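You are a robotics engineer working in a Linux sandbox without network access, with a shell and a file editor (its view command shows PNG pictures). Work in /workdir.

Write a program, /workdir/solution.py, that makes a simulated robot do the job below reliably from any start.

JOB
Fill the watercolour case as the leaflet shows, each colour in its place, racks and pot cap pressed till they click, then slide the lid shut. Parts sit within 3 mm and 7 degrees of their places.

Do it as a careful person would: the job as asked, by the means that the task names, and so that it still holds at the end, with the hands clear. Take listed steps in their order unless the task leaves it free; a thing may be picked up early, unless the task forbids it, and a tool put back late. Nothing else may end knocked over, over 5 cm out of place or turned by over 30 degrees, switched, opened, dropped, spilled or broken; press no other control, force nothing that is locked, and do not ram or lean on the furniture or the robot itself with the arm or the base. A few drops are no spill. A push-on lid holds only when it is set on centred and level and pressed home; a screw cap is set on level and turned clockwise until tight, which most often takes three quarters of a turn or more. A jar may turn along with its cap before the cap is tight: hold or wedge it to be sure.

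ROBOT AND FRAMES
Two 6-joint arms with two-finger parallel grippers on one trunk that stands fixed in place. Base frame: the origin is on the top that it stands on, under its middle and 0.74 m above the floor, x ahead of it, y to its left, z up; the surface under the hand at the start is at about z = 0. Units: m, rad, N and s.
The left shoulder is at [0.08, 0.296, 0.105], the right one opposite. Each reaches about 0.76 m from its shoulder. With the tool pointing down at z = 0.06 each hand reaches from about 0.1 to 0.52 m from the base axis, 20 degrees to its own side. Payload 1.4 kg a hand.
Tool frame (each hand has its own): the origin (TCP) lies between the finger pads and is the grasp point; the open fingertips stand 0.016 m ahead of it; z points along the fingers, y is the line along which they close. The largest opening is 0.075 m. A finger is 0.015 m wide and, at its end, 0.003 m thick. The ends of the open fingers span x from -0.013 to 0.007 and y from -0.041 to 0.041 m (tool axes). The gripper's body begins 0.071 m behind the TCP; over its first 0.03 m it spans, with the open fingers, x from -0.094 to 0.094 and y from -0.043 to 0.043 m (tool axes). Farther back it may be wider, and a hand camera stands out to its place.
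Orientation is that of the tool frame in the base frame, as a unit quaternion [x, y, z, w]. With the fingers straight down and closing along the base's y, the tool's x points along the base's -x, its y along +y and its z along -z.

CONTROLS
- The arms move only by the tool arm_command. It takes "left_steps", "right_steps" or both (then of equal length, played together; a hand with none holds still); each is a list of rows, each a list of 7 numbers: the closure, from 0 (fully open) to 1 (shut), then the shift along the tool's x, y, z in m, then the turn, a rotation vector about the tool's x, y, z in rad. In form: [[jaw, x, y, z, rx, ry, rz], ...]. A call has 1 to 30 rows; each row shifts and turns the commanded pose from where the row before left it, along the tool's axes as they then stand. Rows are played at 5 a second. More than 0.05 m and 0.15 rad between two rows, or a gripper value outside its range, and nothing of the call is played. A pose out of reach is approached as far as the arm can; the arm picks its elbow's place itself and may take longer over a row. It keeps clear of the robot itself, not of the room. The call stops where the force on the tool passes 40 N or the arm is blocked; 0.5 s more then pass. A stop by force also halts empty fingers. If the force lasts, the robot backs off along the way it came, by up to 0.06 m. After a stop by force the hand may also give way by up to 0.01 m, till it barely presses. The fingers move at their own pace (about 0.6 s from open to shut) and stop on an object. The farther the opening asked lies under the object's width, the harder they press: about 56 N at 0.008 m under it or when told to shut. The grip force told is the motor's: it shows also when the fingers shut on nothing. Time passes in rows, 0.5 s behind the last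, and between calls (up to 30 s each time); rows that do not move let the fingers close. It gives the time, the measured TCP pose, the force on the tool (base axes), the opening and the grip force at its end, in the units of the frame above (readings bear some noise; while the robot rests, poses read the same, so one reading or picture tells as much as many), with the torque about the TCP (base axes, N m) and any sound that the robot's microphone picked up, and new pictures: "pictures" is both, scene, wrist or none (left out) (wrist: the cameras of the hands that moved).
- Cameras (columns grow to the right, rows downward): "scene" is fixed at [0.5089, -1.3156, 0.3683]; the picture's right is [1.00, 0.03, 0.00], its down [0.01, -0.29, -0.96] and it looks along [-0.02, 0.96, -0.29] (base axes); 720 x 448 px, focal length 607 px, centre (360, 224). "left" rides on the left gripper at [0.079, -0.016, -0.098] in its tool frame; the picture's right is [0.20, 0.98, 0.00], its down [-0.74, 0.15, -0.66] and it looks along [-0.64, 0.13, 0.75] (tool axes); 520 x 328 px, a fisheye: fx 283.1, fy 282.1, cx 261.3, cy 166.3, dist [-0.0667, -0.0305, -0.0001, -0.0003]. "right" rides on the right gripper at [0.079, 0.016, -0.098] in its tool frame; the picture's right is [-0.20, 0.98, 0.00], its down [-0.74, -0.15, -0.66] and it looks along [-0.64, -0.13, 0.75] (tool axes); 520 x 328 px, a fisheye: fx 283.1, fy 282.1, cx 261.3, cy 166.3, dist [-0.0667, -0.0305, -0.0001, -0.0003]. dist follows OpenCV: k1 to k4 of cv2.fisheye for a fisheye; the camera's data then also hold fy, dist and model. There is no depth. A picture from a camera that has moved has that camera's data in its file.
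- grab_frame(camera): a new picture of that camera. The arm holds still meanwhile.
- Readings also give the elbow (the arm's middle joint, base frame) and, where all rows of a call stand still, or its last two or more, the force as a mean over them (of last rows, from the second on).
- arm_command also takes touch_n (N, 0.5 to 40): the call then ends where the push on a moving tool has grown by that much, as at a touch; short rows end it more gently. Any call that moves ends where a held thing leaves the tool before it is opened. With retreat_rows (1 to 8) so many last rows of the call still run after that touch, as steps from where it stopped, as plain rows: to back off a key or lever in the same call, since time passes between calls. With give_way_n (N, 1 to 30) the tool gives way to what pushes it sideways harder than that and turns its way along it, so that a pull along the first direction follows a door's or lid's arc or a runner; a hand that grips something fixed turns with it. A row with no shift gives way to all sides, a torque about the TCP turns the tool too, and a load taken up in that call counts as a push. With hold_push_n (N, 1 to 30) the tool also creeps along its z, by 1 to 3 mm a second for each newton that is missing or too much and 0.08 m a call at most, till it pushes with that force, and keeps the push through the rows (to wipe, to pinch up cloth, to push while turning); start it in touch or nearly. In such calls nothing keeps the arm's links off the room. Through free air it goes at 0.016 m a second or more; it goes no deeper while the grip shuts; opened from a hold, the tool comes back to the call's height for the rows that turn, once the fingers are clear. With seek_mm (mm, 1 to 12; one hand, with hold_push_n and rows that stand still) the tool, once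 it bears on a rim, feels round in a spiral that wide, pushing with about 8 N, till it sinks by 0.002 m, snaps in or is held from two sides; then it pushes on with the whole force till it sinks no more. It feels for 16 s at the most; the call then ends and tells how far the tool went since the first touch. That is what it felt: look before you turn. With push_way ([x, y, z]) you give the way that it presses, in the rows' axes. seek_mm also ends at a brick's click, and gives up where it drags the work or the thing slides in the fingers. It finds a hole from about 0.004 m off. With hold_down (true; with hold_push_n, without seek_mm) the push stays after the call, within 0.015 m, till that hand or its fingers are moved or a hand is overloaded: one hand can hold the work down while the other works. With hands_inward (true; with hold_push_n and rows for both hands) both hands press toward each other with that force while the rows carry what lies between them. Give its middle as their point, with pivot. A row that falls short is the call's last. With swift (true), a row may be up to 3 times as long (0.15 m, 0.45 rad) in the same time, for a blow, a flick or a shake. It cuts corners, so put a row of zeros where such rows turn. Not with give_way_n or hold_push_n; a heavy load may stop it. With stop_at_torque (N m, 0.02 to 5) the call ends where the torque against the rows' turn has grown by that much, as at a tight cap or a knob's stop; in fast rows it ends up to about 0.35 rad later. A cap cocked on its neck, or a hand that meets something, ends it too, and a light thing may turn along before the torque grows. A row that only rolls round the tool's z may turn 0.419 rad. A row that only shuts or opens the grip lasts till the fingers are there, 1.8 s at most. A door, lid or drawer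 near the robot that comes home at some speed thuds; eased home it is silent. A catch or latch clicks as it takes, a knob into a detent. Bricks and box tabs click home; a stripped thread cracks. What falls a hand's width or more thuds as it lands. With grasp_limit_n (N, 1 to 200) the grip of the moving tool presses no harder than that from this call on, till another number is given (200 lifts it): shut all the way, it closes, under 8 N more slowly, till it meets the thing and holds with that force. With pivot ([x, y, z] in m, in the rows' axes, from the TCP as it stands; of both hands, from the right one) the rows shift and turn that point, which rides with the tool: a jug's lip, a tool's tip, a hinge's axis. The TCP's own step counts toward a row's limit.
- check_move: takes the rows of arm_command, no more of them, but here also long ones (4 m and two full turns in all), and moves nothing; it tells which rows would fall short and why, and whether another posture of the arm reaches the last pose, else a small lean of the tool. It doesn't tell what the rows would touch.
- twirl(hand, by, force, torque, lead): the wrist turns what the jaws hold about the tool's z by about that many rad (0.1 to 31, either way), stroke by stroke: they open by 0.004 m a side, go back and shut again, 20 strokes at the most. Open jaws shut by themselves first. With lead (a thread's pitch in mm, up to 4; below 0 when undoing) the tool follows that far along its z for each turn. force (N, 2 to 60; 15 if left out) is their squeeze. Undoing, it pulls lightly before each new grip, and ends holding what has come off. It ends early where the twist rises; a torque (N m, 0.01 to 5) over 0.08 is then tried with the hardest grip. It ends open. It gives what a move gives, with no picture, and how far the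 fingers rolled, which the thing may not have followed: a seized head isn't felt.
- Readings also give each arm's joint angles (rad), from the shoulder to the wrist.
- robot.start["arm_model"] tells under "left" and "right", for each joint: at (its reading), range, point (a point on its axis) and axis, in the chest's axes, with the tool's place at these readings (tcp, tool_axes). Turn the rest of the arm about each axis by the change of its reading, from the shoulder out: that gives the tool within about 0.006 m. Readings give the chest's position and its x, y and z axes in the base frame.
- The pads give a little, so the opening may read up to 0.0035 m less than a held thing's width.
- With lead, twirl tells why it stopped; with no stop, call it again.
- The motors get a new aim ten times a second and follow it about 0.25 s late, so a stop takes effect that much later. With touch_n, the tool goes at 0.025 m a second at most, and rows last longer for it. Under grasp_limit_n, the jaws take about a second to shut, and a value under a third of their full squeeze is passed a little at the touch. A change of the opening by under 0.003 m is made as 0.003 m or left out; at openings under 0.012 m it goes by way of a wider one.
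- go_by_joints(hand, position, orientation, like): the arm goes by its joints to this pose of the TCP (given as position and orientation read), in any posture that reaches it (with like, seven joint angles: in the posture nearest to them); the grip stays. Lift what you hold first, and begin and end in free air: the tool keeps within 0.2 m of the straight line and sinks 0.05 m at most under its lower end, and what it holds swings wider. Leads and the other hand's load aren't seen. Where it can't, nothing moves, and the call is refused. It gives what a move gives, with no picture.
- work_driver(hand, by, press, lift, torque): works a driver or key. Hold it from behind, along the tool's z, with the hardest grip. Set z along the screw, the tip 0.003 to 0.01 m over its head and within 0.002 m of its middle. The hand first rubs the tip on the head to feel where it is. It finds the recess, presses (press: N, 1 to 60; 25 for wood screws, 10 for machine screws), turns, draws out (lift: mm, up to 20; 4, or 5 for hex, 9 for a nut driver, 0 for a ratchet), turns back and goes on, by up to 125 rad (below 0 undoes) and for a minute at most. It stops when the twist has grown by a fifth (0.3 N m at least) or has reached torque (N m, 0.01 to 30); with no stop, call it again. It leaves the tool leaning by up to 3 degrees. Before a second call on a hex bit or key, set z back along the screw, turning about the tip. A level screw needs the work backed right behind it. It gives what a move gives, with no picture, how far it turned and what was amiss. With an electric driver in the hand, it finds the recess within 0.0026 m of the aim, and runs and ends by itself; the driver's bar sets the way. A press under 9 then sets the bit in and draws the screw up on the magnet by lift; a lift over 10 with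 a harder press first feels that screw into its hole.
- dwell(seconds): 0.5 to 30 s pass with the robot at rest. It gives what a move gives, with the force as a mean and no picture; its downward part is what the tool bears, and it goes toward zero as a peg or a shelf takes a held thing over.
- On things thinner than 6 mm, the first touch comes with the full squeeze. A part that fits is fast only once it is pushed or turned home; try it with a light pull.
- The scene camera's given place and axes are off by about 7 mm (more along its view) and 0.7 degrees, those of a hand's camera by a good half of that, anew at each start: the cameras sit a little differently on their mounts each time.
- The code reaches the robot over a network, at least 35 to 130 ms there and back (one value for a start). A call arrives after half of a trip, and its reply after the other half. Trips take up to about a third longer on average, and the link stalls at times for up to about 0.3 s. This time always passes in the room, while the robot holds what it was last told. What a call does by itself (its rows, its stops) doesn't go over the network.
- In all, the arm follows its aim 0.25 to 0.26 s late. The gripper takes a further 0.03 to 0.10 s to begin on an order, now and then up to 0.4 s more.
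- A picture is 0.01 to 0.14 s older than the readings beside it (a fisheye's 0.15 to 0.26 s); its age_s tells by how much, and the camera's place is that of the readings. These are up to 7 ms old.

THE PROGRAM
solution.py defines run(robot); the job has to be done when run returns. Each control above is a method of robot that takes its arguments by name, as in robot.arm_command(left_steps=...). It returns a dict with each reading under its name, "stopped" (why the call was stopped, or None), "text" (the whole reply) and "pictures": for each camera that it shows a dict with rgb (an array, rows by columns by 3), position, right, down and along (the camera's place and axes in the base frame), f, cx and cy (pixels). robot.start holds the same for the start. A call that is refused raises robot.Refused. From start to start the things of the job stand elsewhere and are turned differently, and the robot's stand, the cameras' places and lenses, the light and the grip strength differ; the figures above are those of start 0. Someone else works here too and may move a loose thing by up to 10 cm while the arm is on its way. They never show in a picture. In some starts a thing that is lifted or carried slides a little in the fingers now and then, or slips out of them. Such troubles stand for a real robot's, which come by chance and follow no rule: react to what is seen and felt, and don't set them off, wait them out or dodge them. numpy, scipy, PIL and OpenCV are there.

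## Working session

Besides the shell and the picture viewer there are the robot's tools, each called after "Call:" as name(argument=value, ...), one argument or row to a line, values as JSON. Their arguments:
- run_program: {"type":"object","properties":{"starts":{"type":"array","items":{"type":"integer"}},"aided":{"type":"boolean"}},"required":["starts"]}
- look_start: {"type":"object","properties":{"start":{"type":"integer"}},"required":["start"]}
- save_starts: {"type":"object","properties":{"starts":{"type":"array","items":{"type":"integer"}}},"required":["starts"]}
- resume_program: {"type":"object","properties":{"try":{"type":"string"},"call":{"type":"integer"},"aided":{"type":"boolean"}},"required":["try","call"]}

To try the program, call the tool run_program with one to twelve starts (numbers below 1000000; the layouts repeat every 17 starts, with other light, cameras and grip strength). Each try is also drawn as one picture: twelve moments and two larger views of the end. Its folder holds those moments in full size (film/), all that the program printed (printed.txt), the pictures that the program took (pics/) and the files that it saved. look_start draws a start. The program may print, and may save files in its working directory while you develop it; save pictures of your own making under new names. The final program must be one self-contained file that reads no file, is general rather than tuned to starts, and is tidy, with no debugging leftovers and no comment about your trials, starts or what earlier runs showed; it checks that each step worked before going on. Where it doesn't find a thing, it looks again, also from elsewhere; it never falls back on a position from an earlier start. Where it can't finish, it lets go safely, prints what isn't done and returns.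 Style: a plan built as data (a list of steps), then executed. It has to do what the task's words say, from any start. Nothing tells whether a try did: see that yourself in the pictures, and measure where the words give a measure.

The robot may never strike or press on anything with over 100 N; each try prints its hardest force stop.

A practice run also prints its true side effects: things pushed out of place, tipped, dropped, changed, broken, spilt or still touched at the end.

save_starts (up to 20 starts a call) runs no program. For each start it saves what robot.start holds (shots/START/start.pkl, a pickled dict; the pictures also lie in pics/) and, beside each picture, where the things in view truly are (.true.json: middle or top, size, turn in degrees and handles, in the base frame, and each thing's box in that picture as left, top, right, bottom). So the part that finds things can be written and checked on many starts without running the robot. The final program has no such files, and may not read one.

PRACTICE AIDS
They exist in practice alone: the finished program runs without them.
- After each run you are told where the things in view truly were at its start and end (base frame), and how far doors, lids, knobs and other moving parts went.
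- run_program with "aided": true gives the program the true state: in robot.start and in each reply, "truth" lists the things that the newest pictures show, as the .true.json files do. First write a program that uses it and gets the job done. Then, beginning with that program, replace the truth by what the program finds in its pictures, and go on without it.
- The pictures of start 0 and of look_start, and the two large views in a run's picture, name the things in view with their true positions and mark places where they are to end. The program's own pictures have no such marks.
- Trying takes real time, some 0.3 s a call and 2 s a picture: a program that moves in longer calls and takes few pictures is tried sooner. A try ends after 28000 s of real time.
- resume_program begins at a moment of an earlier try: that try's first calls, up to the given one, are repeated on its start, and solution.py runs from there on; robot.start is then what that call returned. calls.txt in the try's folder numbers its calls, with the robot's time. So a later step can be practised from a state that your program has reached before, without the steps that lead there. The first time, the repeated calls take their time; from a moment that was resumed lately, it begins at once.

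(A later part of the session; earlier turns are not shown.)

View /workdir/pics/a.png

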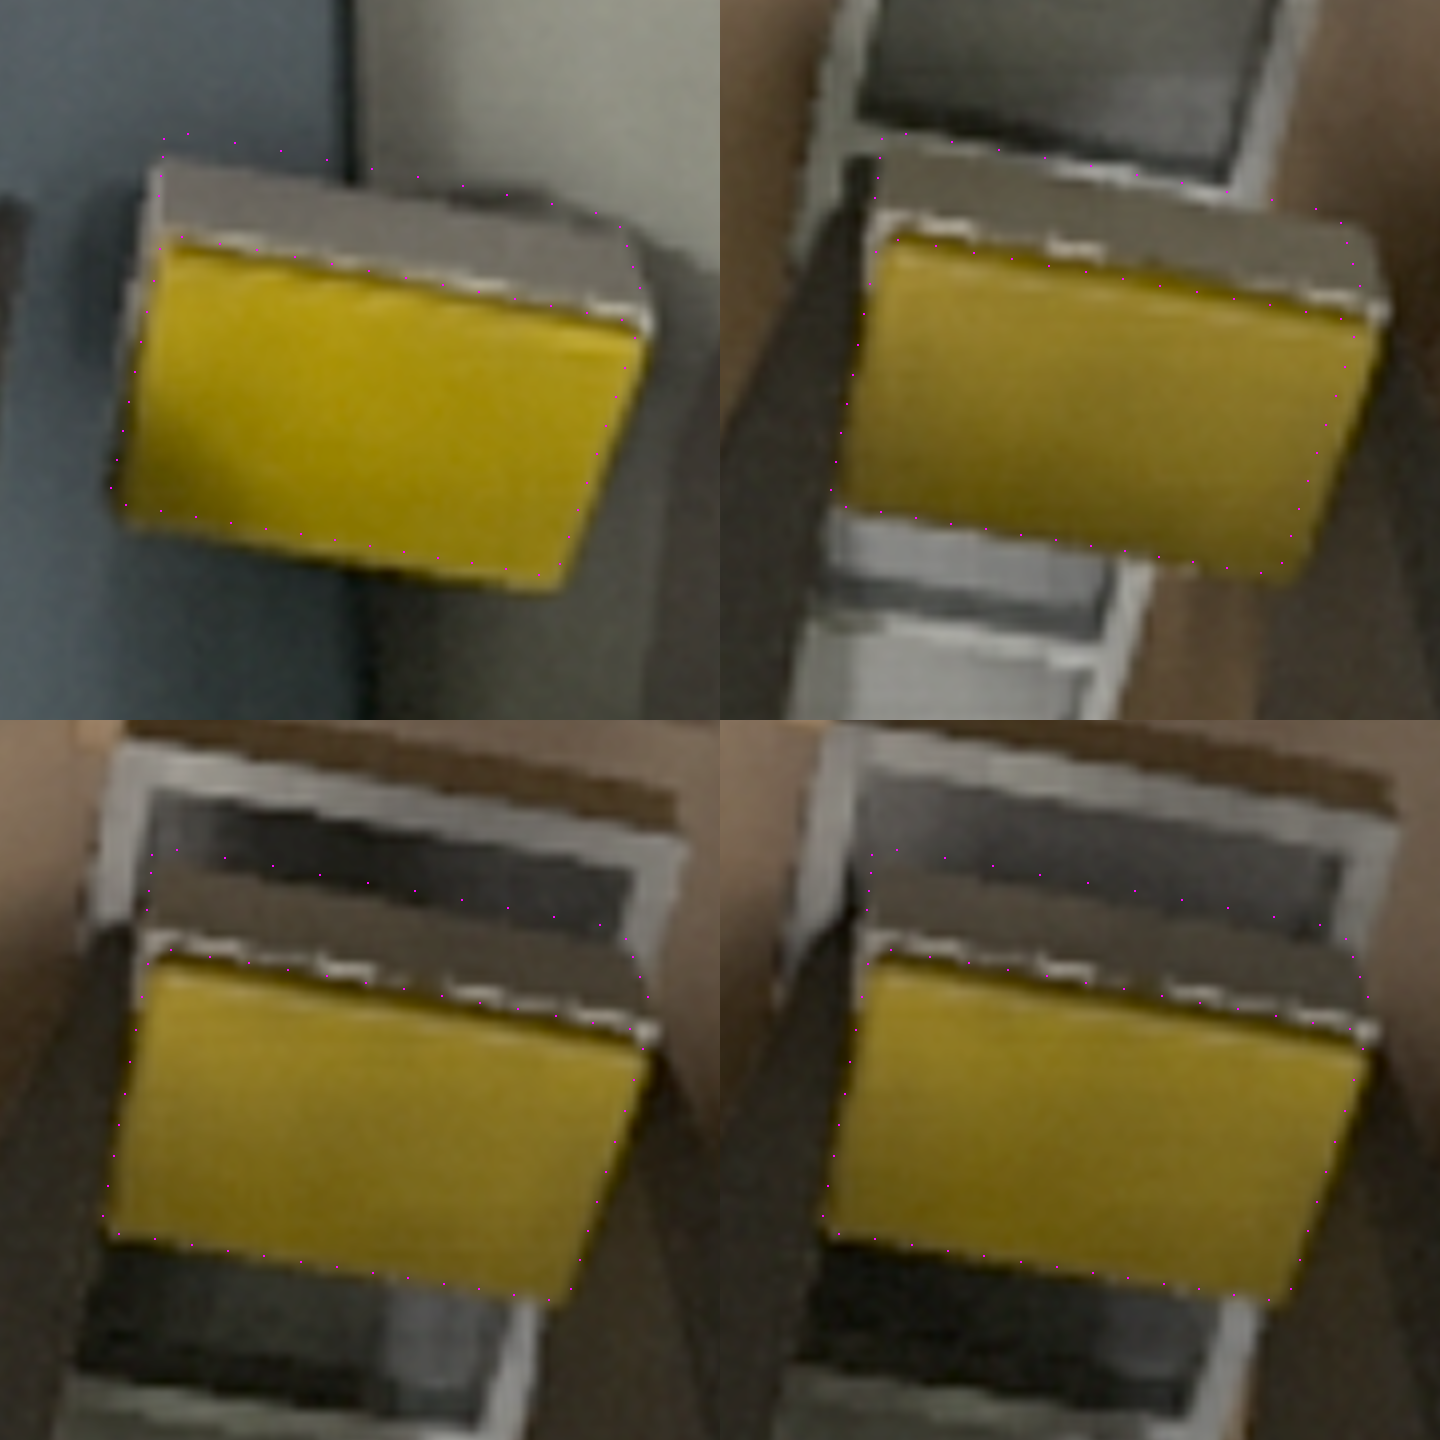

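```bash
cd /workdir && cat dbg2.py t18.py; sed -n 1,30p t19.py
```

```text
from dbg import *
import os
PATH={s:f'runs/{"009" if s in (0,3,8,9,10,13) else "010"}_start{s}/survey.pkl' for s in range(17)}
def load(s):
    D=pickle.load(open(PATH.get(s,s),'rb'));arms=[Arm(Stub(D['start']),n) for n in('left','right')];A={a.name:a for a in arms}
    room=Room(arms,D['bench']);views=[];truth=[]
    def add(ts):
        for t in ts or []:
            if not any(u['name']==t['name'] and norm(np.array(u['centre'])-t['centre'])<.004 for u in truth): truth.append(t)
    add(D['start'].get('truth'))
    for e in D['log']:
        a=A[e['arm']];o=[b for b in arms if b is not a][0]
        a.motor,a.way,a.gap=e['motor'],e['way'],e['gap'];o.motor=e['other'] if 'other' in e else e['motors'][o.name]
        a.robot.grab_frame=lambda camera:{'pictures':{camera:e['pic']}}
        views.append(room.look(a));add(e['truth'])
    for a in arms: a.robot=None
    return D,room,views,truth
from t15 import *
for s in map(int,sys.argv[1:]):
    room,views,truth,C=get(s);t=time.time()
    views=[v.without([apply(room.case.T,MM*box_corners(*upright(CASE_LENGTH,CASE_WIDTH,CASE_HEIGHT))),apply(room.leaflet,MM*leaflet_corners())]) for v in views]
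    find_parts(room,views,bench_points(room));txt=''
    for p in room.parts:
        near=min(truth,key=lambda t:norm(t[1]-p.middle)+.03*(t[0]!=p.kind.name));d=norm(near[1]-p.middle)
        if d>.012 and p.kind.name not in('rack','cap') or d<.012 and abs(near[2]-tilt_of(p.T)/DEG)>4 and p.kind is not BRUSH_KIND or merit(p)<.58: txt+=' [%s %s m%.2f d%d t%d/%d]'%(p.kind.name,p.colour,merit(p),d*1000,tilt_of(p.T)/DEG,near[2])
    print(s,len(room.parts),'%.0fs'%(time.time()-t),'brush',[fmt(inv(room.boards[1].T)@p.T) for p in room.parts if p.kind is BRUSH_KIND],txt)
    pickle.dump((room.bench,room.leaflet,[b.T for b in room.boards],room.case.T,[(p.kind.name,p.T,p.colour) for p in room.parts],[a.errors for a in room.arms]),open(f'room{s}.pkl','wb'))
from dbg2 import *
KN={k.name:k for k in KINDS}
def getroom(s):
    bench,leaf,boards,case,parts,errs=pickle.load(open(f'room{s}.pkl','rb'));st=pickle.load(open(f'shots/{s}/start.pkl','rb'))
    arms=[Arm(Stub(st),n) for n in('left','right')];room=Room(arms,bench);room.leaflet,room.leaflet_doubt=leaf,(.005,.005)
    room.boards=[Landmark(b,None,None) for b in boards];room.case=Landmark(case,None,None);room.parts=[Part(KN[k],T,colour=c) for k,T,c in parts]
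    for a,e in zip(arms,errs): a.errors=e;a.motor=PARKED+(a.motor[0],0,0,0,0,0)
    return room,[a for a in arms if a.errors.any()]
ROW=list(PAINTS)
def seats(room):
    out=[];ps=lambda n:[p for p in room.parts if p.kind.name==n]
    out+=[(p,shift(*(MM*np.array((*r,11))))) for p,r in zip(ps('rack'),RACK_SEATS)]
    un=[c for c in ROW if not any(p.colour==c for p in room.parts)]
    for p in ps('pan'): p.colour=p.colour or un.pop()
    out+=[([p for p in ps('pan') if p.colour==c][0],shift(*(MM*np.array((-41.7+24*(i%5-2),26 if i<5 else -26,13))))) for i,c in enumerate(ROW)]
    out+=[(p,shift(*(MM*np.array((*r,15.4))))) for p,r in zip(ps('well'),WELL_SEATS)]
    out+=[(ps('pot')[0],shift(.083,.0278,.0154)),(ps('cap')[0],shift(.083,.0278,.032)),(ps('brush')[0],shift(-.038,0,.027)),(ps('lid')[0],shift(.004,0,.042))]
    return out
if __name__=='__main__':
  for s in map(int,sys.argv[1:]):
    room,arms=getroom(s);txt='';t0=time.time()
    for p,seat in seats(room):
        T=room.case.T@seat;chain='';r=min(norm(p.middle[:2]-a.root[:2]) for a in arms)
        for k in range(4):
            m=first_move(room,arms,p,T,[q for q in room.parts if q.seat is not None and q.kind.name in('rack','pot')])
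            if m is None: chain+='X';break
            tl=[np.arccos(-(P@m.grasp.T)[2,2])/DEG for P in(m.start,m.end)]
            chain+=m.arm.name[0]+'%d>%d'%tuple(np.round(tl))+('' if m.last else '(%.1f)'%m.cost);p.T=m.end
            if m.last: break
        p.T,p.seat=T,seat
```

```bash
cd /workdir && cat t15.py | head -20; cat > t30.py <<'E'
# refit the pan's wire from in-hand and close pictures
from dl import *
def make(P,extra):
    def wire(eye,up=UP):
        w=[silhouette(P['px'],P['py'],P['low'],P['top'],eye,PAINTED,2.2)]
        f=facing(w[0],eye); w[0][f,0]*=P['qx']/P['px']; w[0][f,1]*=P['qy']/P['py']
        b=loop(rectangle(10,15,P['bot']),ANY,2.2); w.append(b[facing(b,eye)&(np.abs((np.cross(b[:,3:6],UP)*unit(eye)).sum(1))>.15)])
        return np.vstack(w)
    return wire
if __name__=='__main__':
  from t15 import get
  groups=[]
  for s in (0,2,3,7,8,9,11,13,14):
    room,views,truth,C=get(s)
    for k,T,col in pickle.load(open(f'room{s}.pkl','rb'))[4]:
        if k!='pan' or tilt_of(T)>.03: continue
        for v in best_views(views,PAN_KIND,T,3):
            if norm(v.eye-T[:3,3])>.3: continue
            f=fit(v,make(dict(px=9.5,py=14.5,qx=9.5,qy=14.5,low=11.5,top=14,bot=0),0),T,(.003,.003,.0005,.01,.01,.03),(6,4,2.5),paint_at(v,PAN_KIND,T))
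            if f.score>.6: groups.append(dict(T0=f.T,spread=(.003,.003,.0005,.008,.008,.03),items=[(v,None,paint_at(v,PAN_KIND,T),0)]))
  P=dict(px=9.5,py=14.5,qx=9.5,qy=14.5,low=11.5,top=14,bot=0)
  bundle(groups,make,P,['px','py','qx','qy','low','top'],(3,3,2.5,2,2,2,2,2),start=1)
  for G in groups: G.pop('T')
  def make2(P,e): return make({**P,'qx':P['px'],'qy':P['py']},e)
  bundle(groups,make2,P,['px','py','low','top'],(3,3,2.5,2,2,2,2,2),start=1)
E
time python3 t30.py
```

```text
from dbg2 import *
NAMES={'paint pan':'pan','pan rack':'rack','mixing well':'well','rinsing pot':'pot','pot cap':'cap','travel brush':'brush','sliding lid':'lid'}
def get(s):
    room,views,truth,C=pickle.load(open(f'cal{s}.pkl','rb'))
    tc=[t for t in truth if t['name']=='watercolour case'][0];A=room.case.T@inv(flat(*tc['centre'][:2],tc['yaw']*DEG))
    return room,views,[(NAMES[t['name']],apply(A,t['centre']),t['tilt']) for t in truth if t['name'] in NAMES],C
if __name__=='__main__':
  for s in map(int,sys.argv[1:]):
    room,views,truth,C=get(s);t=time.time()
    for v in views: v.blocked|=v.cover([apply(room.case.T,MM*box_corners(*upright(CASE_LENGTH,CASE_WIDTH,CASE_HEIGHT))),apply(room.leaflet,MM*leaflet_corners())],2)
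    P=bench_points(room);out=[]
    for sc,kind,T in candidates(room,views,P[:,:2].min(0),P[:,:2].max(0),KINDS,{}):
        p=resting_part(room,kind,T,views)
        near=min(truth,key=lambda t:norm(t[1]-p.middle)+.03*(t[0]!=kind.name))
        out.append(dict(s=s,kind=kind.name,peak=sc,score=p.score,T=p.T,mid=p.middle,paint=p.paint,near=near[0],d=norm(near[1]-p.middle),tilt=near[2],up=T[2,2]))
    pickle.dump(out,open(f'cand{s}.pkl','wb'));print(s,len(out),round(time.time()-t,1),len(truth))
rms px 0.40 score 0.77 n 82 px=9.98(0.04) py=14.96(0.04) qx=10.10(0.05) qy=14.94(0.05) low=12.36(0.13) top=11.80(0.09)
rms px 0.40 score 0.77 n 82 px=10.03(0.02) py=14.95(0.02) low=12.26(0.09) top=11.73(0.08)
real	0m6.042s
user	0m5.960s
sys	0m0.207s
```

```bash
cd /workdir && cat > t29.py <<'E'
from t30 import *
for r,cs in (('018',(106,108,114,120,126,132)),('017',(106,112,118,124,130))):
  V,log=views_of(r)
  hold=V[cs[1]].e['hold'] if r=='018' else V[106].e['hold']
  print(r,'hold',hold[:3,3]/MM)
  for P in (dict(px=10,py=15,qx=10,qy=15,low=12.2,top=11.8,bot=0),dict(px=9.5,py=14.5,qx=9.7,qy=14.7,low=11.5,top=13.3,bot=0)):
    for c in cs:
        v=V[c];e=v.e;T=v.tool@hold;turn=both_parts(v.tool);D=IN_HAND_DOUBT
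        b=fit(v,make(P,0),T,turn@D@turn.T,(12,8,5,3,2),paint_at(v,PAN_KIND,T),blocked=v.off_lens)
        print(c,'   %.2f %d'%(b.score,b.count),mm(between(hold,inv(v.tool)@b.T)), 'tilt %.1f'%(tilt_of(b.T)/DEG))
E
python3 t29.py
```

```text
018 hold [ 0.5709  0.0269 18.5352]
106    0.62 69 [0.7 0.1 -1.2 | 1.1 4.4 1.6] tilt 2.2
108    0.70 69 [-1.1 0.4 0.0 | 1.3 1.4 1.2] tilt 2.1
114    0.69 69 [-1.1 0.2 -0.2 | 1.5 1.0 1.4] tilt 2.0
120    0.61 60 [1.2 0.8 1.0 | 0.1 10.2 0.2] tilt 10.4
126    0.70 69 [-1.2 0.4 0.1 | 1.0 1.3 1.1] tilt 2.0
132    0.78 60 [-0.5 0.4 -0.0 | 0.6 7.1 0.8] tilt 7.3
106    0.72 58 [0.8 0.4 -0.5 | 0.1 6.1 0.5] tilt 3.6
108    0.73 58 [-1.4 0.6 0.8 | 0.2 2.3 0.6] tilt 2.6
114    0.72 58 [-1.4 0.5 0.6 | 0.3 1.9 0.8] tilt 2.4
120    0.63 67 [2.6 -0.0 -2.0 | 0.5 8.8 0.5] tilt 9.1
126    0.72 58 [-1.3 0.5 0.6 | 0.4 2.2 0.7] tilt 2.7
132    0.74 58 [-1.2 0.5 0.7 | 0.4 2.6 0.8] tilt 2.8
017 hold [-0.9325  0.     21.2405]
106    0.75 69 [-0.0 1.2 0.4 | -1.3 -0.3 -0.1] tilt 1.5
112    0.77 69 [1.0 0.3 -0.9 | 1.2 -0.2 1.3] tilt 5.3
118    0.85 60 [0.3 0.7 -0.2 | 0.1 -0.7 0.8] tilt 6.4
124    0.85 60 [0.3 0.7 -0.1 | 0.3 -0.5 0.7] tilt 6.0
130    0.86 60 [0.3 0.7 -0.2 | 0.1 -0.5 0.8] tilt 7.0
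106    0.75 58 [0.2 0.8 0.5 | -0.4 0.5 0.6] tilt 0.5
112    0.82 58 [0.6 0.7 0.0 | -0.5 0.7 0.4] tilt 5.7
118    0.82 58 [0.2 0.8 0.3 | -0.7 -0.1 0.4] tilt 7.1
124    0.83 58 [0.2 0.9 0.4 | -0.6 0.2 0.2] tilt 6.3
130    0.83 58 [0.2 0.8 0.3 | -0.7 0.2 0.3] tilt 7.7
```

```bash
cd /workdir && python3 - <<'E'
import re
p='src/b_vision.py';s=open(p).read()
s=s.replace("PAN_BODY, PAINT = (10, 15, 11.5), (9.5, 14.5, 14)","PAN_BODY, PAINT = (10, 15, 11.5), (9.6, 14.6, 13.3)")
s=s.replace("        wires.append(loop(rectangle(*PAINT), PAINTED, 2.2))","        wires.append(silhouette(*PAINT[:2], PAN_BODY[2], PAINT[2], eye, PAINTED, 2.2))")
open(p,'w').write(s)
p='src/k_worker.py';s=open(p).read()
s=s.replace("IN_HAND_DOUBT = np.diag([0.003, 0.0005, 0.002, 0.02, 0.1, 0.02]) ** 2","IN_HAND_DOUBT = np.diag([0.003, 0.0007, 0.002, 0.01, 0.05, 0.01]) ** 2")
s=s.replace("""paint_at(view, kind, T),
                    hidden=""","""paint_at(view, kind, T),
                    view.off_lens if kind is PAN_KIND else None, hidden=""")
open(p,'w').write(s)
E
cat > x8.py <<'E'
RESUME = ('017', 's2')
def way_of(step, angle, tilt, stations):
    kind = step.kind
    side = np.array([np.cos(angle), np.sin(angle), 0])
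    corner = kind.half * (side if kind.round else np.round(side))
    drop = np.cross(UP, corner / kind.half ** 2) * tilt
    across = np.cross(UP, side)
    return np.array([step.T @ pose(corner + MM * (a * side + b * across + (step.rim + z) * UP)) @ rot(lean * drop) @ pose(-corner) for a, b, z, lean in stations])
def experiment(w):
    global QUIET
    room = w.room; step = PLAN[3]; step.rim = 8.5
    part = pick(w, 'pan', 'orange')
    move = first_move(room, w.hands, part, room.case.T @ step.T, [p for p in room.parts if p.seat is not None]); arm = move.arm
    QUIET = True
    w.take(part, move)
    equal = inv(room.case.T @ step.T) @ move.end
    view = w.go(arm, hover(move.end @ inv(arm.hold)))
    QUIET = False
    w.spot_held(arm, view); case = w.spot_case(view); checkpoint(w, 'h')
    hold = arm.hold; note('hold', hold[:3, 3] / MM)
    near = np.array(step.seat) + (0, 0, 7)
    rnd = np.random.default_rng(1)
    S = dict(A=(0.0035, [(-5, 0, 14, 1), (-5, 0, 3, 1)], [(-5, 0, -4, 1), (7, 0, -4, 1)], [(7, 0, -4.5, 0), (2, 0, -7, 0)]),
             B=(0.0035, [(-5, 0, 14, 1), (-5, 0, 3, 1)], [(-5, 0, -5.5, 1), (12, 0, -5.5, 1)], [(9, 0, -5, 0), (2, 0, -7, 0)]))
    for k in range(16):
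        name = 'AB'[k % 2]; tilt, s1, s2, s3 = S[name]
        angle = (3, 5, 1, 7)[k // 2 % 4] * np.pi / 4
        e = rnd.uniform(-1, 1, 3)
        C = case @ pose(MM * e)
        arm.glide(*(C @ way_of(step, angle, tilt, s1) @ equal @ inv(hold)), still=0)
        arm.glide(*(C @ way_of(step, angle, tilt, s2) @ equal @ inv(hold)), pace=.006, still=1)
        corner = PAN_KIND.half * np.round([np.cos(angle), np.sin(angle), 0])
        mid = (apply(inv(case @ step.T) @ arm.tool @ hold @ inv(equal), corner) - corner) / MM - step.rim * UP
        f0 = arm.force
        arm.glide(*(C @ way_of(step, angle, tilt, s3) @ equal @ inv(hold)), pace=.008, still=2)
        f = arm.force
        view = room.look(arm); note(name, int(angle / DEG), 'mid', mid, f0, between(case @ step.T @ equal, arm.tool @ hold)[:3] / MM, truth('pan', near), f)
        arm.glide(shift(z=.02) @ arm.tool, still=0)
E
./build.sh dev.py x8.py
```

```text
(no output)
```

Call:
resume_program(
  try="017_start9",
  call=98,
  aided=true,
)

```text
start 9: the program ran to its end; ended at 392 s after 92 calls; force stops 0; side effects: paints orange is still touched; picture: runs/020_start9/film.png
truly, at the start (base frame, m): watercolour case middle [0.352, 0.247, 0.026], turned 31.0 degrees; paint pan middle [0.197, 0.564, 0.012], turned -104.0 degrees; paint pan middle [0.349, 0.553, 0.013], turned 13.0 degrees; paint pan middle [0.203, 0.408, 0.013], turned 91.0 degrees; paint pan middle [0.376, 0.617, 0.013], turned -70.0 degrees; paint pan middle [0.272, 0.468, 0.013], turned -49.0 degrees; paint pan middle [0.508, 0.417, 0.013], turned -50.0 degrees; paint pan middle [0.204, 0.655, 0.013], turned -19.0 degrees; paint pan middle [0.453, 0.657, 0.013], turned -177.0 degrees; paint pan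 middle [0.132, 0.432, 0.007], turned -85.0 degrees; paint pan middle [0.407, 0.492, 0.013], turned -74.0 degrees; mixing well middle [0.254, -0.013, 0.015], turned 78.0 degrees; mixing well middle [0.117, -0.051, 0.009], turned 151.0 degrees; rinsing pot middle [0.131, -0.177, 0.012], turned 52.0 degrees; travel brush middle [0.307, -0.071, 0.018], turned -90.0 degrees; sliding lid middle [0.433, -0.031, 0.025], turned 89.0 degrees
truly, at the end (base frame, m): watercolour case middle [0.35, 0.253, 0.026], turned 30.0 degrees; paint pan middle [0.197, 0.564, 0.012], turned -104.0 degrees; paint pan middle [0.288, 0.236, 0.047], turned 31.0 degrees; paint pan middle [0.203, 0.408, 0.013], turned 91.0 degrees; paint pan middle [0.376, 0.617, 0.013], turned -70.0 degrees; paint pan middle [0.272, 0.468, 0.013], turned -49.0 degrees; paint pan middle [0.508, 0.417, 0.013], turned -50.0 degrees; paint pan middle [0.204, 0.655, 0.013], turned -19.0 degrees; paint pan middle [0.453, 0.657, 0.013], turned -177.0 degrees; paint pan middle [0.132, 0.432, 0.007], turned -85.0 degrees; paint pan middle [0.407, 0.492, 0.013], turned -74.0 degrees; mixing well middle [0.254, -0.013, 0.015], turned 78.0 degrees; mixing well middle [0.117, -0.051, 0.009], turned 151.0 degrees; rinsing pot middle [0.131, -0.177, 0.012], turned 52.0 degrees; travel brush middle [0.307, -0.071, 0.018], turned -90.0 degrees; sliding lid middle [0.433, -0.031, 0.025], turned 89.0 degrees
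110 held score 0.61 n 62 [3.8 -0.0 -2.7 | -0.2 3.9 0.1]
110 case score 0.90 n 330 [-1.9 0.8 0.2 | -0.1 0.4 -0.1]
110 CHECKPOINT h
110 hold [ 1.5 -0.  16.8]
114 A 135 mid [-1.3  1.7  0.1] [ 2.4 -1.5  2.3] [-0.7  0.5  8.4] T(-0.3 2.0 8.5 y-2 t2) [-3.5  0.4  8.8]
119 B 135 mid [-1.9  1.9  0.4] [ 2.3 -1.6  1.5] [-0.9  0.5  7.8] T(-0.3 2.0 7.5 y-1 t2) [-3.4  0.6  7.3]
124 A 225 mid [-0.2  2.6 -4.4] [-1.3  3.7 -0.7] [-3.5  1.   7.8] T(-0.7 3.4 7.5 y-2 t1) [-0.6  0.5  9. ]
129 B 225 mid [-1.3  3.  -5.2] [ 0.1  4.5 -1.2] [-3.5  0.3  7.9] T(-1.2 2.5 7.5 y-1 t1) [-0.8  0.6  9.9]
134 A 45 mid [-3.4 -0.1  0.8] [-2.  -5.3  1. ] [-2.4 -0.2  7.7] T(0.0 0.6 7.5 y-1 t1) [-0.5  0.9 14.1]
139 B 45 mid [-1.4  1.3  0.8] [-2.6 -6.   3.5] [-0.9  0.6  8.6] T(-0.1 -1.9 7.5 y0 t1) [1.9 0.1 6.7]
144 A 315 mid [-3.3  1.9 -0.2] [-3.8  2.5  1. ] [-2.9 -0.4  8.8] T(-1.8 -0.9 7.5 y0 t1) [ 1.6 -0.1  5.9]
149 B 315 mid [ 2.  -3.5 -0.8] [-3.8  1.6  0.1] [ 4.9 -2.7  9. ] T(3.6 -7.5 7.5 y1 t2) [ 2.4 -0.1  5.2]
154 A 135 mid [-1.2  0.5  0.5] [ 1.8 -0.8  1.3] [ 0.3 -0.7  7.4] T(-0.6 -2.8 7.5 y0 t2) [-3.1  0.6  6.7]
159 B 135 mid [-4.9  3.5  0.5] [ 2.5 -0.2  2. ] [-5.   0.1  8. ] T(-4.4 0.6 7.5 y0 t0) [-3.4 -0.2  6.8]
164 A 225 mid [ 0.9  1.7 -1.4] [-0.5  4.8  1.5] [-1.5  1.9  7.8] T(0.9 -0.2 7.5 y0 t1) [-1.6  1.1  9.1]
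169 B 225 mid [-0.4 -1.4 -1.5] [-0.7  3.5  0.9] [-0.7 -2.3  7.6] T(-1.6 -4.5 7.5 y0 t2) [-1.   0.9  8.6]
174 A 45 mid [-2.6  1.2 -0.5] [-2.6 -4.7  1.4] [-1.1  1.1  7.7] T(-0.1 -1.9 7.5 y0 t1) [-1.   3.1 11.8]
179 B 45 mid [0.1 4.1 0.4] [-3.3 -4.7  1.3] [-1.5  3.8  8.8] T(0.8 -2.4 7.5 y0 t1) [1.8 1.3 5.8]
184 A 315 mid [ 0.7 -1.4 -1.1] [-3.3  1.1  0. ] [ 3.4 -2.3  8.8] T(0.8 -10.5 7.5 y1 t2) [ 1.6 -0.3  4.7]
189 B 315 mid [ 3.2 -3.7 -1.3] [-2.9  1.8 -0.7] [ 6.6 -2.2  9. ] T(4.2 -12.5 7.5 y1 t3) [1.7 0.7 6. ]
```

```bash
cd /workdir; head -12 runs/020_start9/notes.txt; cat > t29.py <<'E'
from dl import *
ims=[]
for r,cs,col in (('020',(100,102,104,106),'orange'),('018',(100,102),'yellow'),('017',(100,102),'yellow')):
  V,log=views_of(r)
  for c in cs:
    if c not in V: continue
    v=V[c];e=v.e
    T=[T for k,T,cl in e['parts'] if cl==col][0]
    T=sweep(v,pan_wire,T,.01,10,.015)
    out=[]
    for sz in (.0015,.005):
        b=fit(v,pan_wire,T,(.004,.004,sz,.03,.03,.06),(8,6,4,2.5),paint_at(v,PAN_KIND,T))
        out.append('%.2f %d %s'%(b.score,b.count,fmt(b.T)))
    print(r,c,'dist %.0f'%(norm(v.eye-T[:3,3])/MM),*out,'in tool',(inv(v.tool)@b.T)[:3,3]/MM)
    im=canvas(v,6,.7);overlay(im,v,pan_wire,b.T,6,(255,0,255));ims.append(crop(im,v,apply(b.T,(0,0,.008)),40,6))
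sheet(ims,4)
E
python3 t29.py
```

```text
100 spot pan orange score 0.77 [0.8 -1.7 1.0 | 1.0 -1.2 0.4]
102 spot pan orange score 0.74 [1.0 2.7 -1.8 | 0.6 -1.3 0.6]
102 miss [4.2 -4.0 0.3 | 0.8 2.5 0.4]
104 spot pan orange score 0.74 [-1.7 -0.5 1.0 | 0.3 0.7 0.2]
104 miss [-3.5 1.6 -2.5 | 0.4 -0.7 0.0]
106 spot pan orange score 0.73 [0.1 0.0 -0.0 | 0.3 0.1 0.5]
106 miss [3.0 -0.1 2.0 | 0.6 0.5 0.2]
107 gap 29.4 26.1
110 held score 0.61 n 62 [3.8 -0.0 -2.7 | -0.2 3.9 0.1]
110 case score 0.90 n 330 [-1.9 0.8 0.2 | -0.1 0.4 -0.1]
110 CHECKPOINT h
110 hold [ 1.5 -0.  16.8]
020 100 dist 186 0.79 62 (320.0 569.4 7.2 y15.9 t3.1) 0.79 62 (319.9 569.4 7.4 y15.8 t3.1) in tool [-1.0337 -3.6175 65.3106]
020 102 dist 148 0.79 52 (321.0 572.3 5.3 y16.5 t4.3) 0.79 52 (321.2 572.4 5.1 y16.6 t4.4) in tool [-4.723   4.5014 21.3546]
020 104 dist 148 0.77 62 (319.1 571.5 6.4 y16.6 t3.7) 0.77 62 (319.1 571.5 6.6 y16.6 t3.7) in tool [ 4.7149 -1.4054 23.7704]
020 106 dist 147 0.76 62 (319.2 571.4 6.5 y16.8 t3.7) 0.76 62 (319.2 571.4 6.5 y16.8 t3.7) in tool [-2.227   0.2562 19.307 ]
018 100 dist 189 0.71 69 (168.6 574.0 8.7 y79.2 t23.0) 0.71 69 (168.5 573.8 9.2 y79.4 t23.0) in tool [-0.3681  0.4067 64.1104]
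018 102 dist 151 0.64 62 (167.4 575.9 8.1 y81.2 t19.4) 0.64 62 (167.4 575.9 8.2 y81.2 t19.4) in tool [-2.5369  1.1387 21.8197]
017 100 dist 189 0.69 62 (167.9 575.1 7.1 y79.6 t19.2) 0.67 62 (168.0 574.3 8.9 y80.0 t21.2) in tool [-1.2967  0.8218 63.7805]
017 102 dist 150 0.54 62 (166.5 575.8 7.7 y81.2 t19.4) 0.54 62 (166.5 575.9 7.6 y81.2 t19.4) in tool [-3.0379  0.4608 22.9117]
```

View /workdir/pics/a.png

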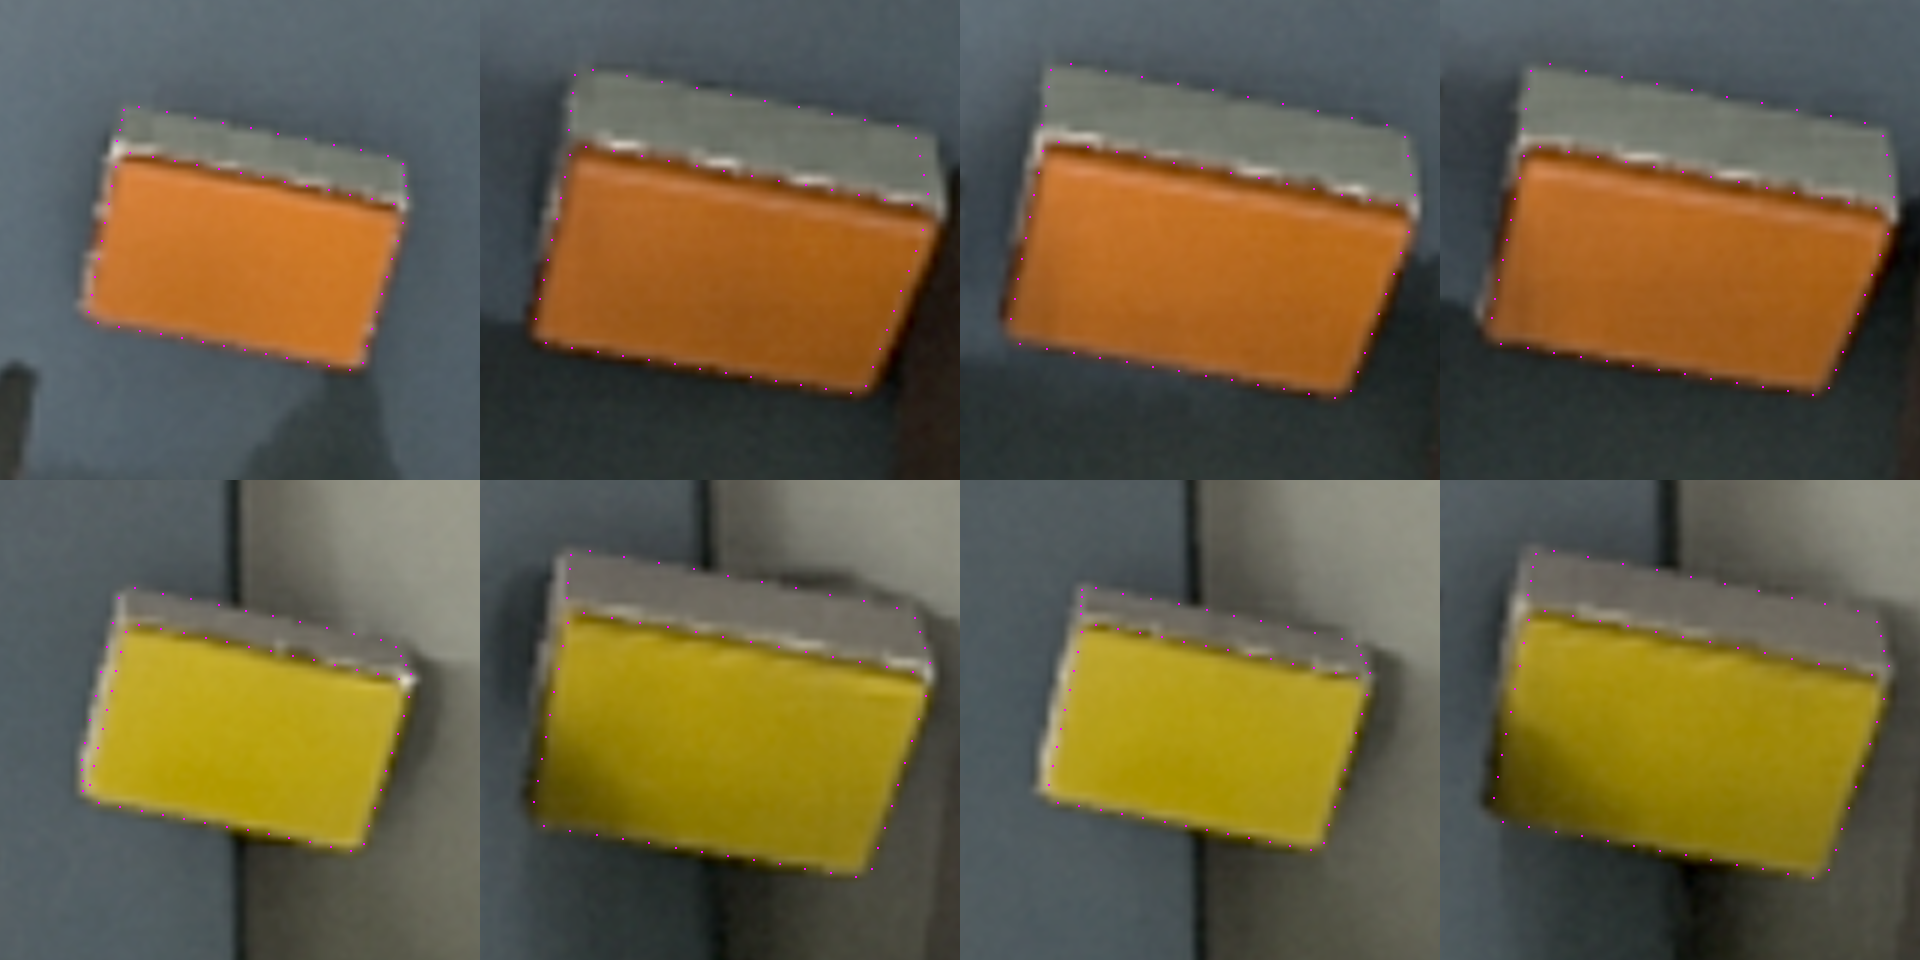

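```bash
cd /workdir && cat > t31.py <<'E'
from dl import *
r=sys.argv[1];V,log=views_of(r);side=sys.argv[4] if len(sys.argv)>4 else 'left'
for c,name,k,rep in log:
    if int(sys.argv[2])<=c<=int(sys.argv[3]) and side+'_position' in rep:
        print(c,name,k,'t%.1f'%rep['clock'],np.array(rep[side+'_position'])*1000,rep[side+'_joint angles'],rep[side+'_finger_gap'],rep[side+'_contact_force'])
E
python3 t31.py 020 99 109; python3 t31.py 018 99 105;python3 t31.py 017 99 105; python3 vw.py 020 106 110 -s 6 -z 60
```

```text
99 arm_command {} t171.4 [345.2 569.8  72. ] [-0.709, 0.548, 0.0, 1.325, 1.183, 1.553, -0.527] 0.0438 [-3.7, -4.0, -1.4]
101 arm_command {} t173.9 [347.9 562.7  25.4] [-0.693, 0.55, 0.0, 1.506, 0.983, 1.55, -0.51] 0.0438 [2.7, 2.2, 4.6]
103 arm_command {} t176.4 [350.7 571.5  31.5] [-0.709, 0.529, 0.0, 1.513, 0.948, 1.543, -0.511] 0.0438 [-0.2, -0.9, 2.1]
105 arm_command {} t179.0 [346.3 567.2  26.3] [-0.7, 0.527, 0.0, 1.538, 0.942, 1.562, -0.504] 0.0438 [0.4, 0.7, 3.0]
107 arm_command {'grasp_limit_n': 30} t181.0 [346.7 566.5  25.8] [-0.698, 0.529, 0.0, 1.538, 0.941, 1.564, -0.497] 0.0294 [-2.0, -0.8, 1.1]
108 arm_command {} t182.6 [345.  564.   66.3] [-0.696, 0.506, 0.0, 1.408, 1.112, 1.564, -0.496] 0.0294 [-0.1, 0.2, -2.1]
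109 arm_command {} t186.7 [280.9 227.1  74.7] [0.183, -0.075, 0.0, 2.094, 1.047, 1.546, 0.677] 0.0294 [-0.5, 1.4, 1.4]
99 arm_command {} t172.4 [166.7 589.5  68.8] [-1.384, 0.272, 0.0, 1.765, 1.058, 1.23, -0.113] 0.0438 [-0.4, -4.4, -1.0]
101 arm_command {} t175.1 [181.  585.7  27.7] [-1.333, 0.3, 0.0, 1.894, 0.871, 1.246, -0.066] 0.0438 [-0.2, 1.3, 5.3]
103 arm_command {'grasp_limit_n': 30} t177.0 [181.4 587.2  26.2] [-1.332, 0.3, 0.0, 1.899, 0.857, 1.25, -0.065] 0.0291 [-1.1, 1.0, 4.1]
104 arm_command {} t178.7 [171.5 587.7  68.2] [-1.36, 0.255, 0.0, 1.782, 1.035, 1.25, -0.099] 0.0291 [1.2, 0.2, -1.8]
105 arm_command {} t183.6 [263.3 222.   77.3] [0.171, -0.045, 0.0, 2.079, 1.133, 1.477, 0.66] 0.0291 [0.0, 0.7, 0.5]
99 arm_command {} t172.4 [166.5 589.1  68.2] [-1.384, 0.272, 0.0, 1.766, 1.058, 1.229, -0.117] 0.0438 [-0.9, -3.4, -1.9]
101 arm_command {} t174.8 [179.4 585.2  28.2] [-1.347, 0.295, 0.0, 1.902, 0.866, 1.223, -0.075] 0.0438 [-1.8, 0.0, 3.8]
103 arm_command {'grasp_limit_n': 30} t176.8 [180.  586.8  27.8] [-1.347, 0.297, 0.0, 1.904, 0.859, 1.222, -0.075] 0.0294 [-1.1, 0.8, 4.1]
104 arm_command {} t178.4 [169.3 587.3  70. ] [-1.379, 0.25, 0.0, 1.787, 1.037, 1.222, -0.106] 0.0294 [0.0, 0.0, -2.3]
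105 arm_command {} t183.3 [264.  221.6  76.5] [0.171, -0.044, 0.0, 2.079, 1.129, 1.478, 0.663] 0.0294 [-0.6, 0.7, 1.2]
[100, 102, 104, 106, 110, 114, 119, 124, 129, 134, 139, 144, 149, 154, 159, 164, 169, 174, 179, 184, 189]
```

View /workdir/pics/a.png

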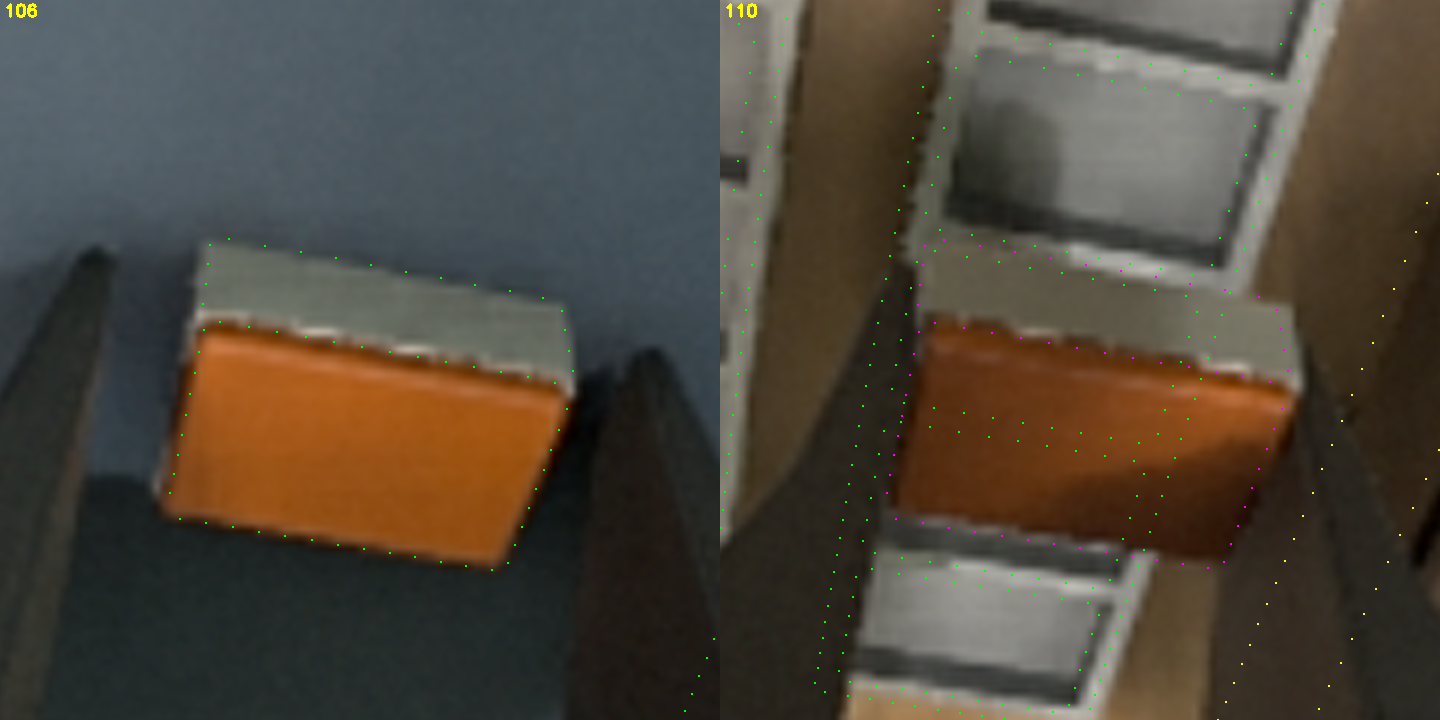

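```bash
cd /workdir && cat > t32.py <<'E'
from dl import *
for r,col in (('020','orange'),('018','yellow')):
  V,log=views_of(r);R={c:rep for c,n,k,rep in log};H=[]
  for c,v in V.items():
    e=v.e
    if not e['held'] or 'truth' not in R[c]: continue
    tr=R[c]['truth'];tc=[t for t in tr if 'case' in t['name']][0];C=flat(*tc['centre'][:2],tc['yaw']*DEG)
    tp=min([t for t in tr if 'pan' in t['name']],key=lambda t:norm(np.array(t['centre'])-tc['centre']))
    rel=apply(inv(C),np.array(tp['centre']))
    def wire(eye,up=UP):
        w=np.vstack([case_wire(eye)]+[RACK_TOP+np.r_[MM*np.array((*s,10.7)),0,0,0,0] for s in RACK_SEATS]);return w[~behind(w[:,:3],eye,CASE_WALLS)]
    vv=v.without([apply(v.tool@e['hold'],PAN_KIND.corners)])
    T=sweep(vv,wire,e['case'],.01,3,.1);f=fit(vv,wire,T,(.003,.003,.003,.01,.01,.02),(6,4,2.5))
    h=apply(inv(v.tool)@f.T,rel)/MM;H.append(h)
    print(r,c,'%.2f'%f.score,mm(between(e['case'],f.T)),'centre in tool',h.round(1),'z true',tp['centre'][2],tp['foot_top_z'])
  print(np.median(H,0),'believed',apply(e['hold'],PAN_KIND.middle)/MM)
E
python3 t32.py
```

```text
020 110 0.86 [-2.3 0.5 -0.2 | -0.0 0.6 -0.1] centre in tool [-0.3 -0.3 11.3] z true 0.063 [0.055, 0.071]
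020 114 0.84 [0.9 -0.6 -0.7 | -0.1 0.3 -0.1] centre in tool [ 0.5  0.1 10.6] z true 0.028 [0.02, 0.035]
020 119 0.83 [0.9 -0.0 -0.5 | -0.1 0.3 -0.3] centre in tool [ 0.   0.9 11. ] z true 0.027 [0.019, 0.034]
020 124 0.83 [-1.1 -0.1 -1.3 | -0.2 0.7 -0.2] centre in tool [ 0.1  1.4 11.2] z true 0.027 [0.02, 0.034]
020 129 0.83 [-0.8 -0.4 -1.2 | -0.2 0.6 -0.3] centre in tool [ 0.   0.7 11.3] z true 0.027 [0.02, 0.034]
020 134 0.84 [-1.0 -0.1 -0.9 | -0.1 0.6 -0.5] centre in tool [-0.5  0.4 10.9] z true 0.027 [0.019, 0.034]
020 139 0.83 [-1.2 1.6 -0.0 | -0.1 0.7 -0.6] centre in tool [ 0.5 -0.4 10.9] z true 0.027 [0.019, 0.034]
020 144 0.83 [-1.0 1.7 0.2 | -0.2 0.6 -0.5] centre in tool [-0.2  0.4 11. ] z true 0.027 [0.02, 0.034]
020 149 0.82 [-1.2 1.7 0.1 | -0.1 0.6 -0.6] centre in tool [-0.3 -0.  11.3] z true 0.027 [0.02, 0.035]
020 154 0.82 [0.1 2.1 -0.7 | -0.0 0.4 -0.5] centre in tool [-0.1  0.1 10.7] z true 0.027 [0.019, 0.034]
020 159 0.83 [0.0 2.0 -0.5 | -0.1 0.3 -0.7] centre in tool [-0.1  0.2 11.2] z true 0.027 [0.02, 0.034]
020 164 0.82 [-1.8 1.2 -1.1 | -0.2 0.7 -0.8] centre in tool [ 0.1  0.2 11. ] z true 0.027 [0.02, 0.034]
020 169 0.81 [-1.4 2.2 -0.9 | -0.0 0.6 -0.7] centre in tool [ 0.2  0.2 10.8] z true 0.027 [0.019, 0.034]
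020 174 0.83 [-1.8 2.7 -0.8 | -0.1 0.7 -0.9] centre in tool [ 0.3  0.7 10.7] z true 0.027 [0.019, 0.034]
020 179 0.82 [-2.1 4.8 0.0 | -0.2 0.6 -1.4] centre in tool [-0.6  0.2 11.2] z true 0.027 [0.02, 0.034]
020 184 0.82 [-2.0 5.6 0.2 | -0.1 0.6 -1.3] centre in tool [-0.1  0.3 11. ] z true 0.027 [0.019, 0.034]
020 189 0.82 [-2.3 5.2 -0.0 | -0.1 0.7 -1.3] centre in tool [-0.4 -0.2 11.4] z true 0.027 [0.019, 0.035]
[-0.0666  0.2223 11.0282] believed [ 1.003  -0.0633  9.8431]
018 106 0.87 [-1.7 -0.5 -0.1 | -0.3 0.6 -0.2] centre in tool [ 1.5  0.6 11.5] z true 0.067 [0.06, 0.075]
018 108 0.84 [-2.2 0.4 -0.3 | -0.3 0.9 -0.1] centre in tool [ 2.4  0.4 11. ] z true 0.031 [0.023, 0.039]
018 110 0.84 [-2.5 1.4 -1.0 | -0.0 1.0 -0.1] centre in tool [ 2.   0.5 11.5] z true 0.028 [0.02, 0.037]
018 114 0.83 [-2.4 -0.2 -0.1 | -0.4 1.0 -0.1] centre in tool [ 1.9  0.6 11.1] z true 0.03 [0.022, 0.038]
018 116 0.84 [-3.1 2.0 -1.3 | 0.2 1.1 -0.1] centre in tool [ 2.4  0.4 11.5] z true 0.028 [0.02, 0.036]
018 120 0.84 [-2.0 0.1 0.2 | -0.2 0.8 -0.1] centre in tool [ 1.9  0.3 11.5] z true 0.029 [0.022, 0.037]
018 122 0.84 [-3.0 1.1 -0.9 | 0.0 1.1 -0.2] centre in tool [ 2.  -0.2 11.3] z true 0.028 [0.02, 0.037]
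018 126 0.83 [-2.7 -0.3 -0.3 | -0.4 1.0 0.0] centre in tool [ 2.6  0.5 10.9] z true 0.03 [0.022, 0.038]
018 128 0.84 [-2.8 1.9 -1.0 | 0.2 1.1 -0.1] centre in tool [ 2.   0.3 10.9] z true 0.028 [0.02, 0.036]
018 132 0.82 [-2.2 0.3 0.0 | -0.3 0.8 -0.1] centre in tool [ 2.3  0.9 10.8] z true 0.03 [0.022, 0.037]
018 134 0.82 [-1.5 1.7 -0.7 | -0.0 0.8 -0.1] centre in tool [ 1.9  0.8 11.6] z true 0.027 [0.019, 0.036]
[ 2.0077  0.4972 11.3415] believed [ 1.7727  0.0049 11.6392]
```

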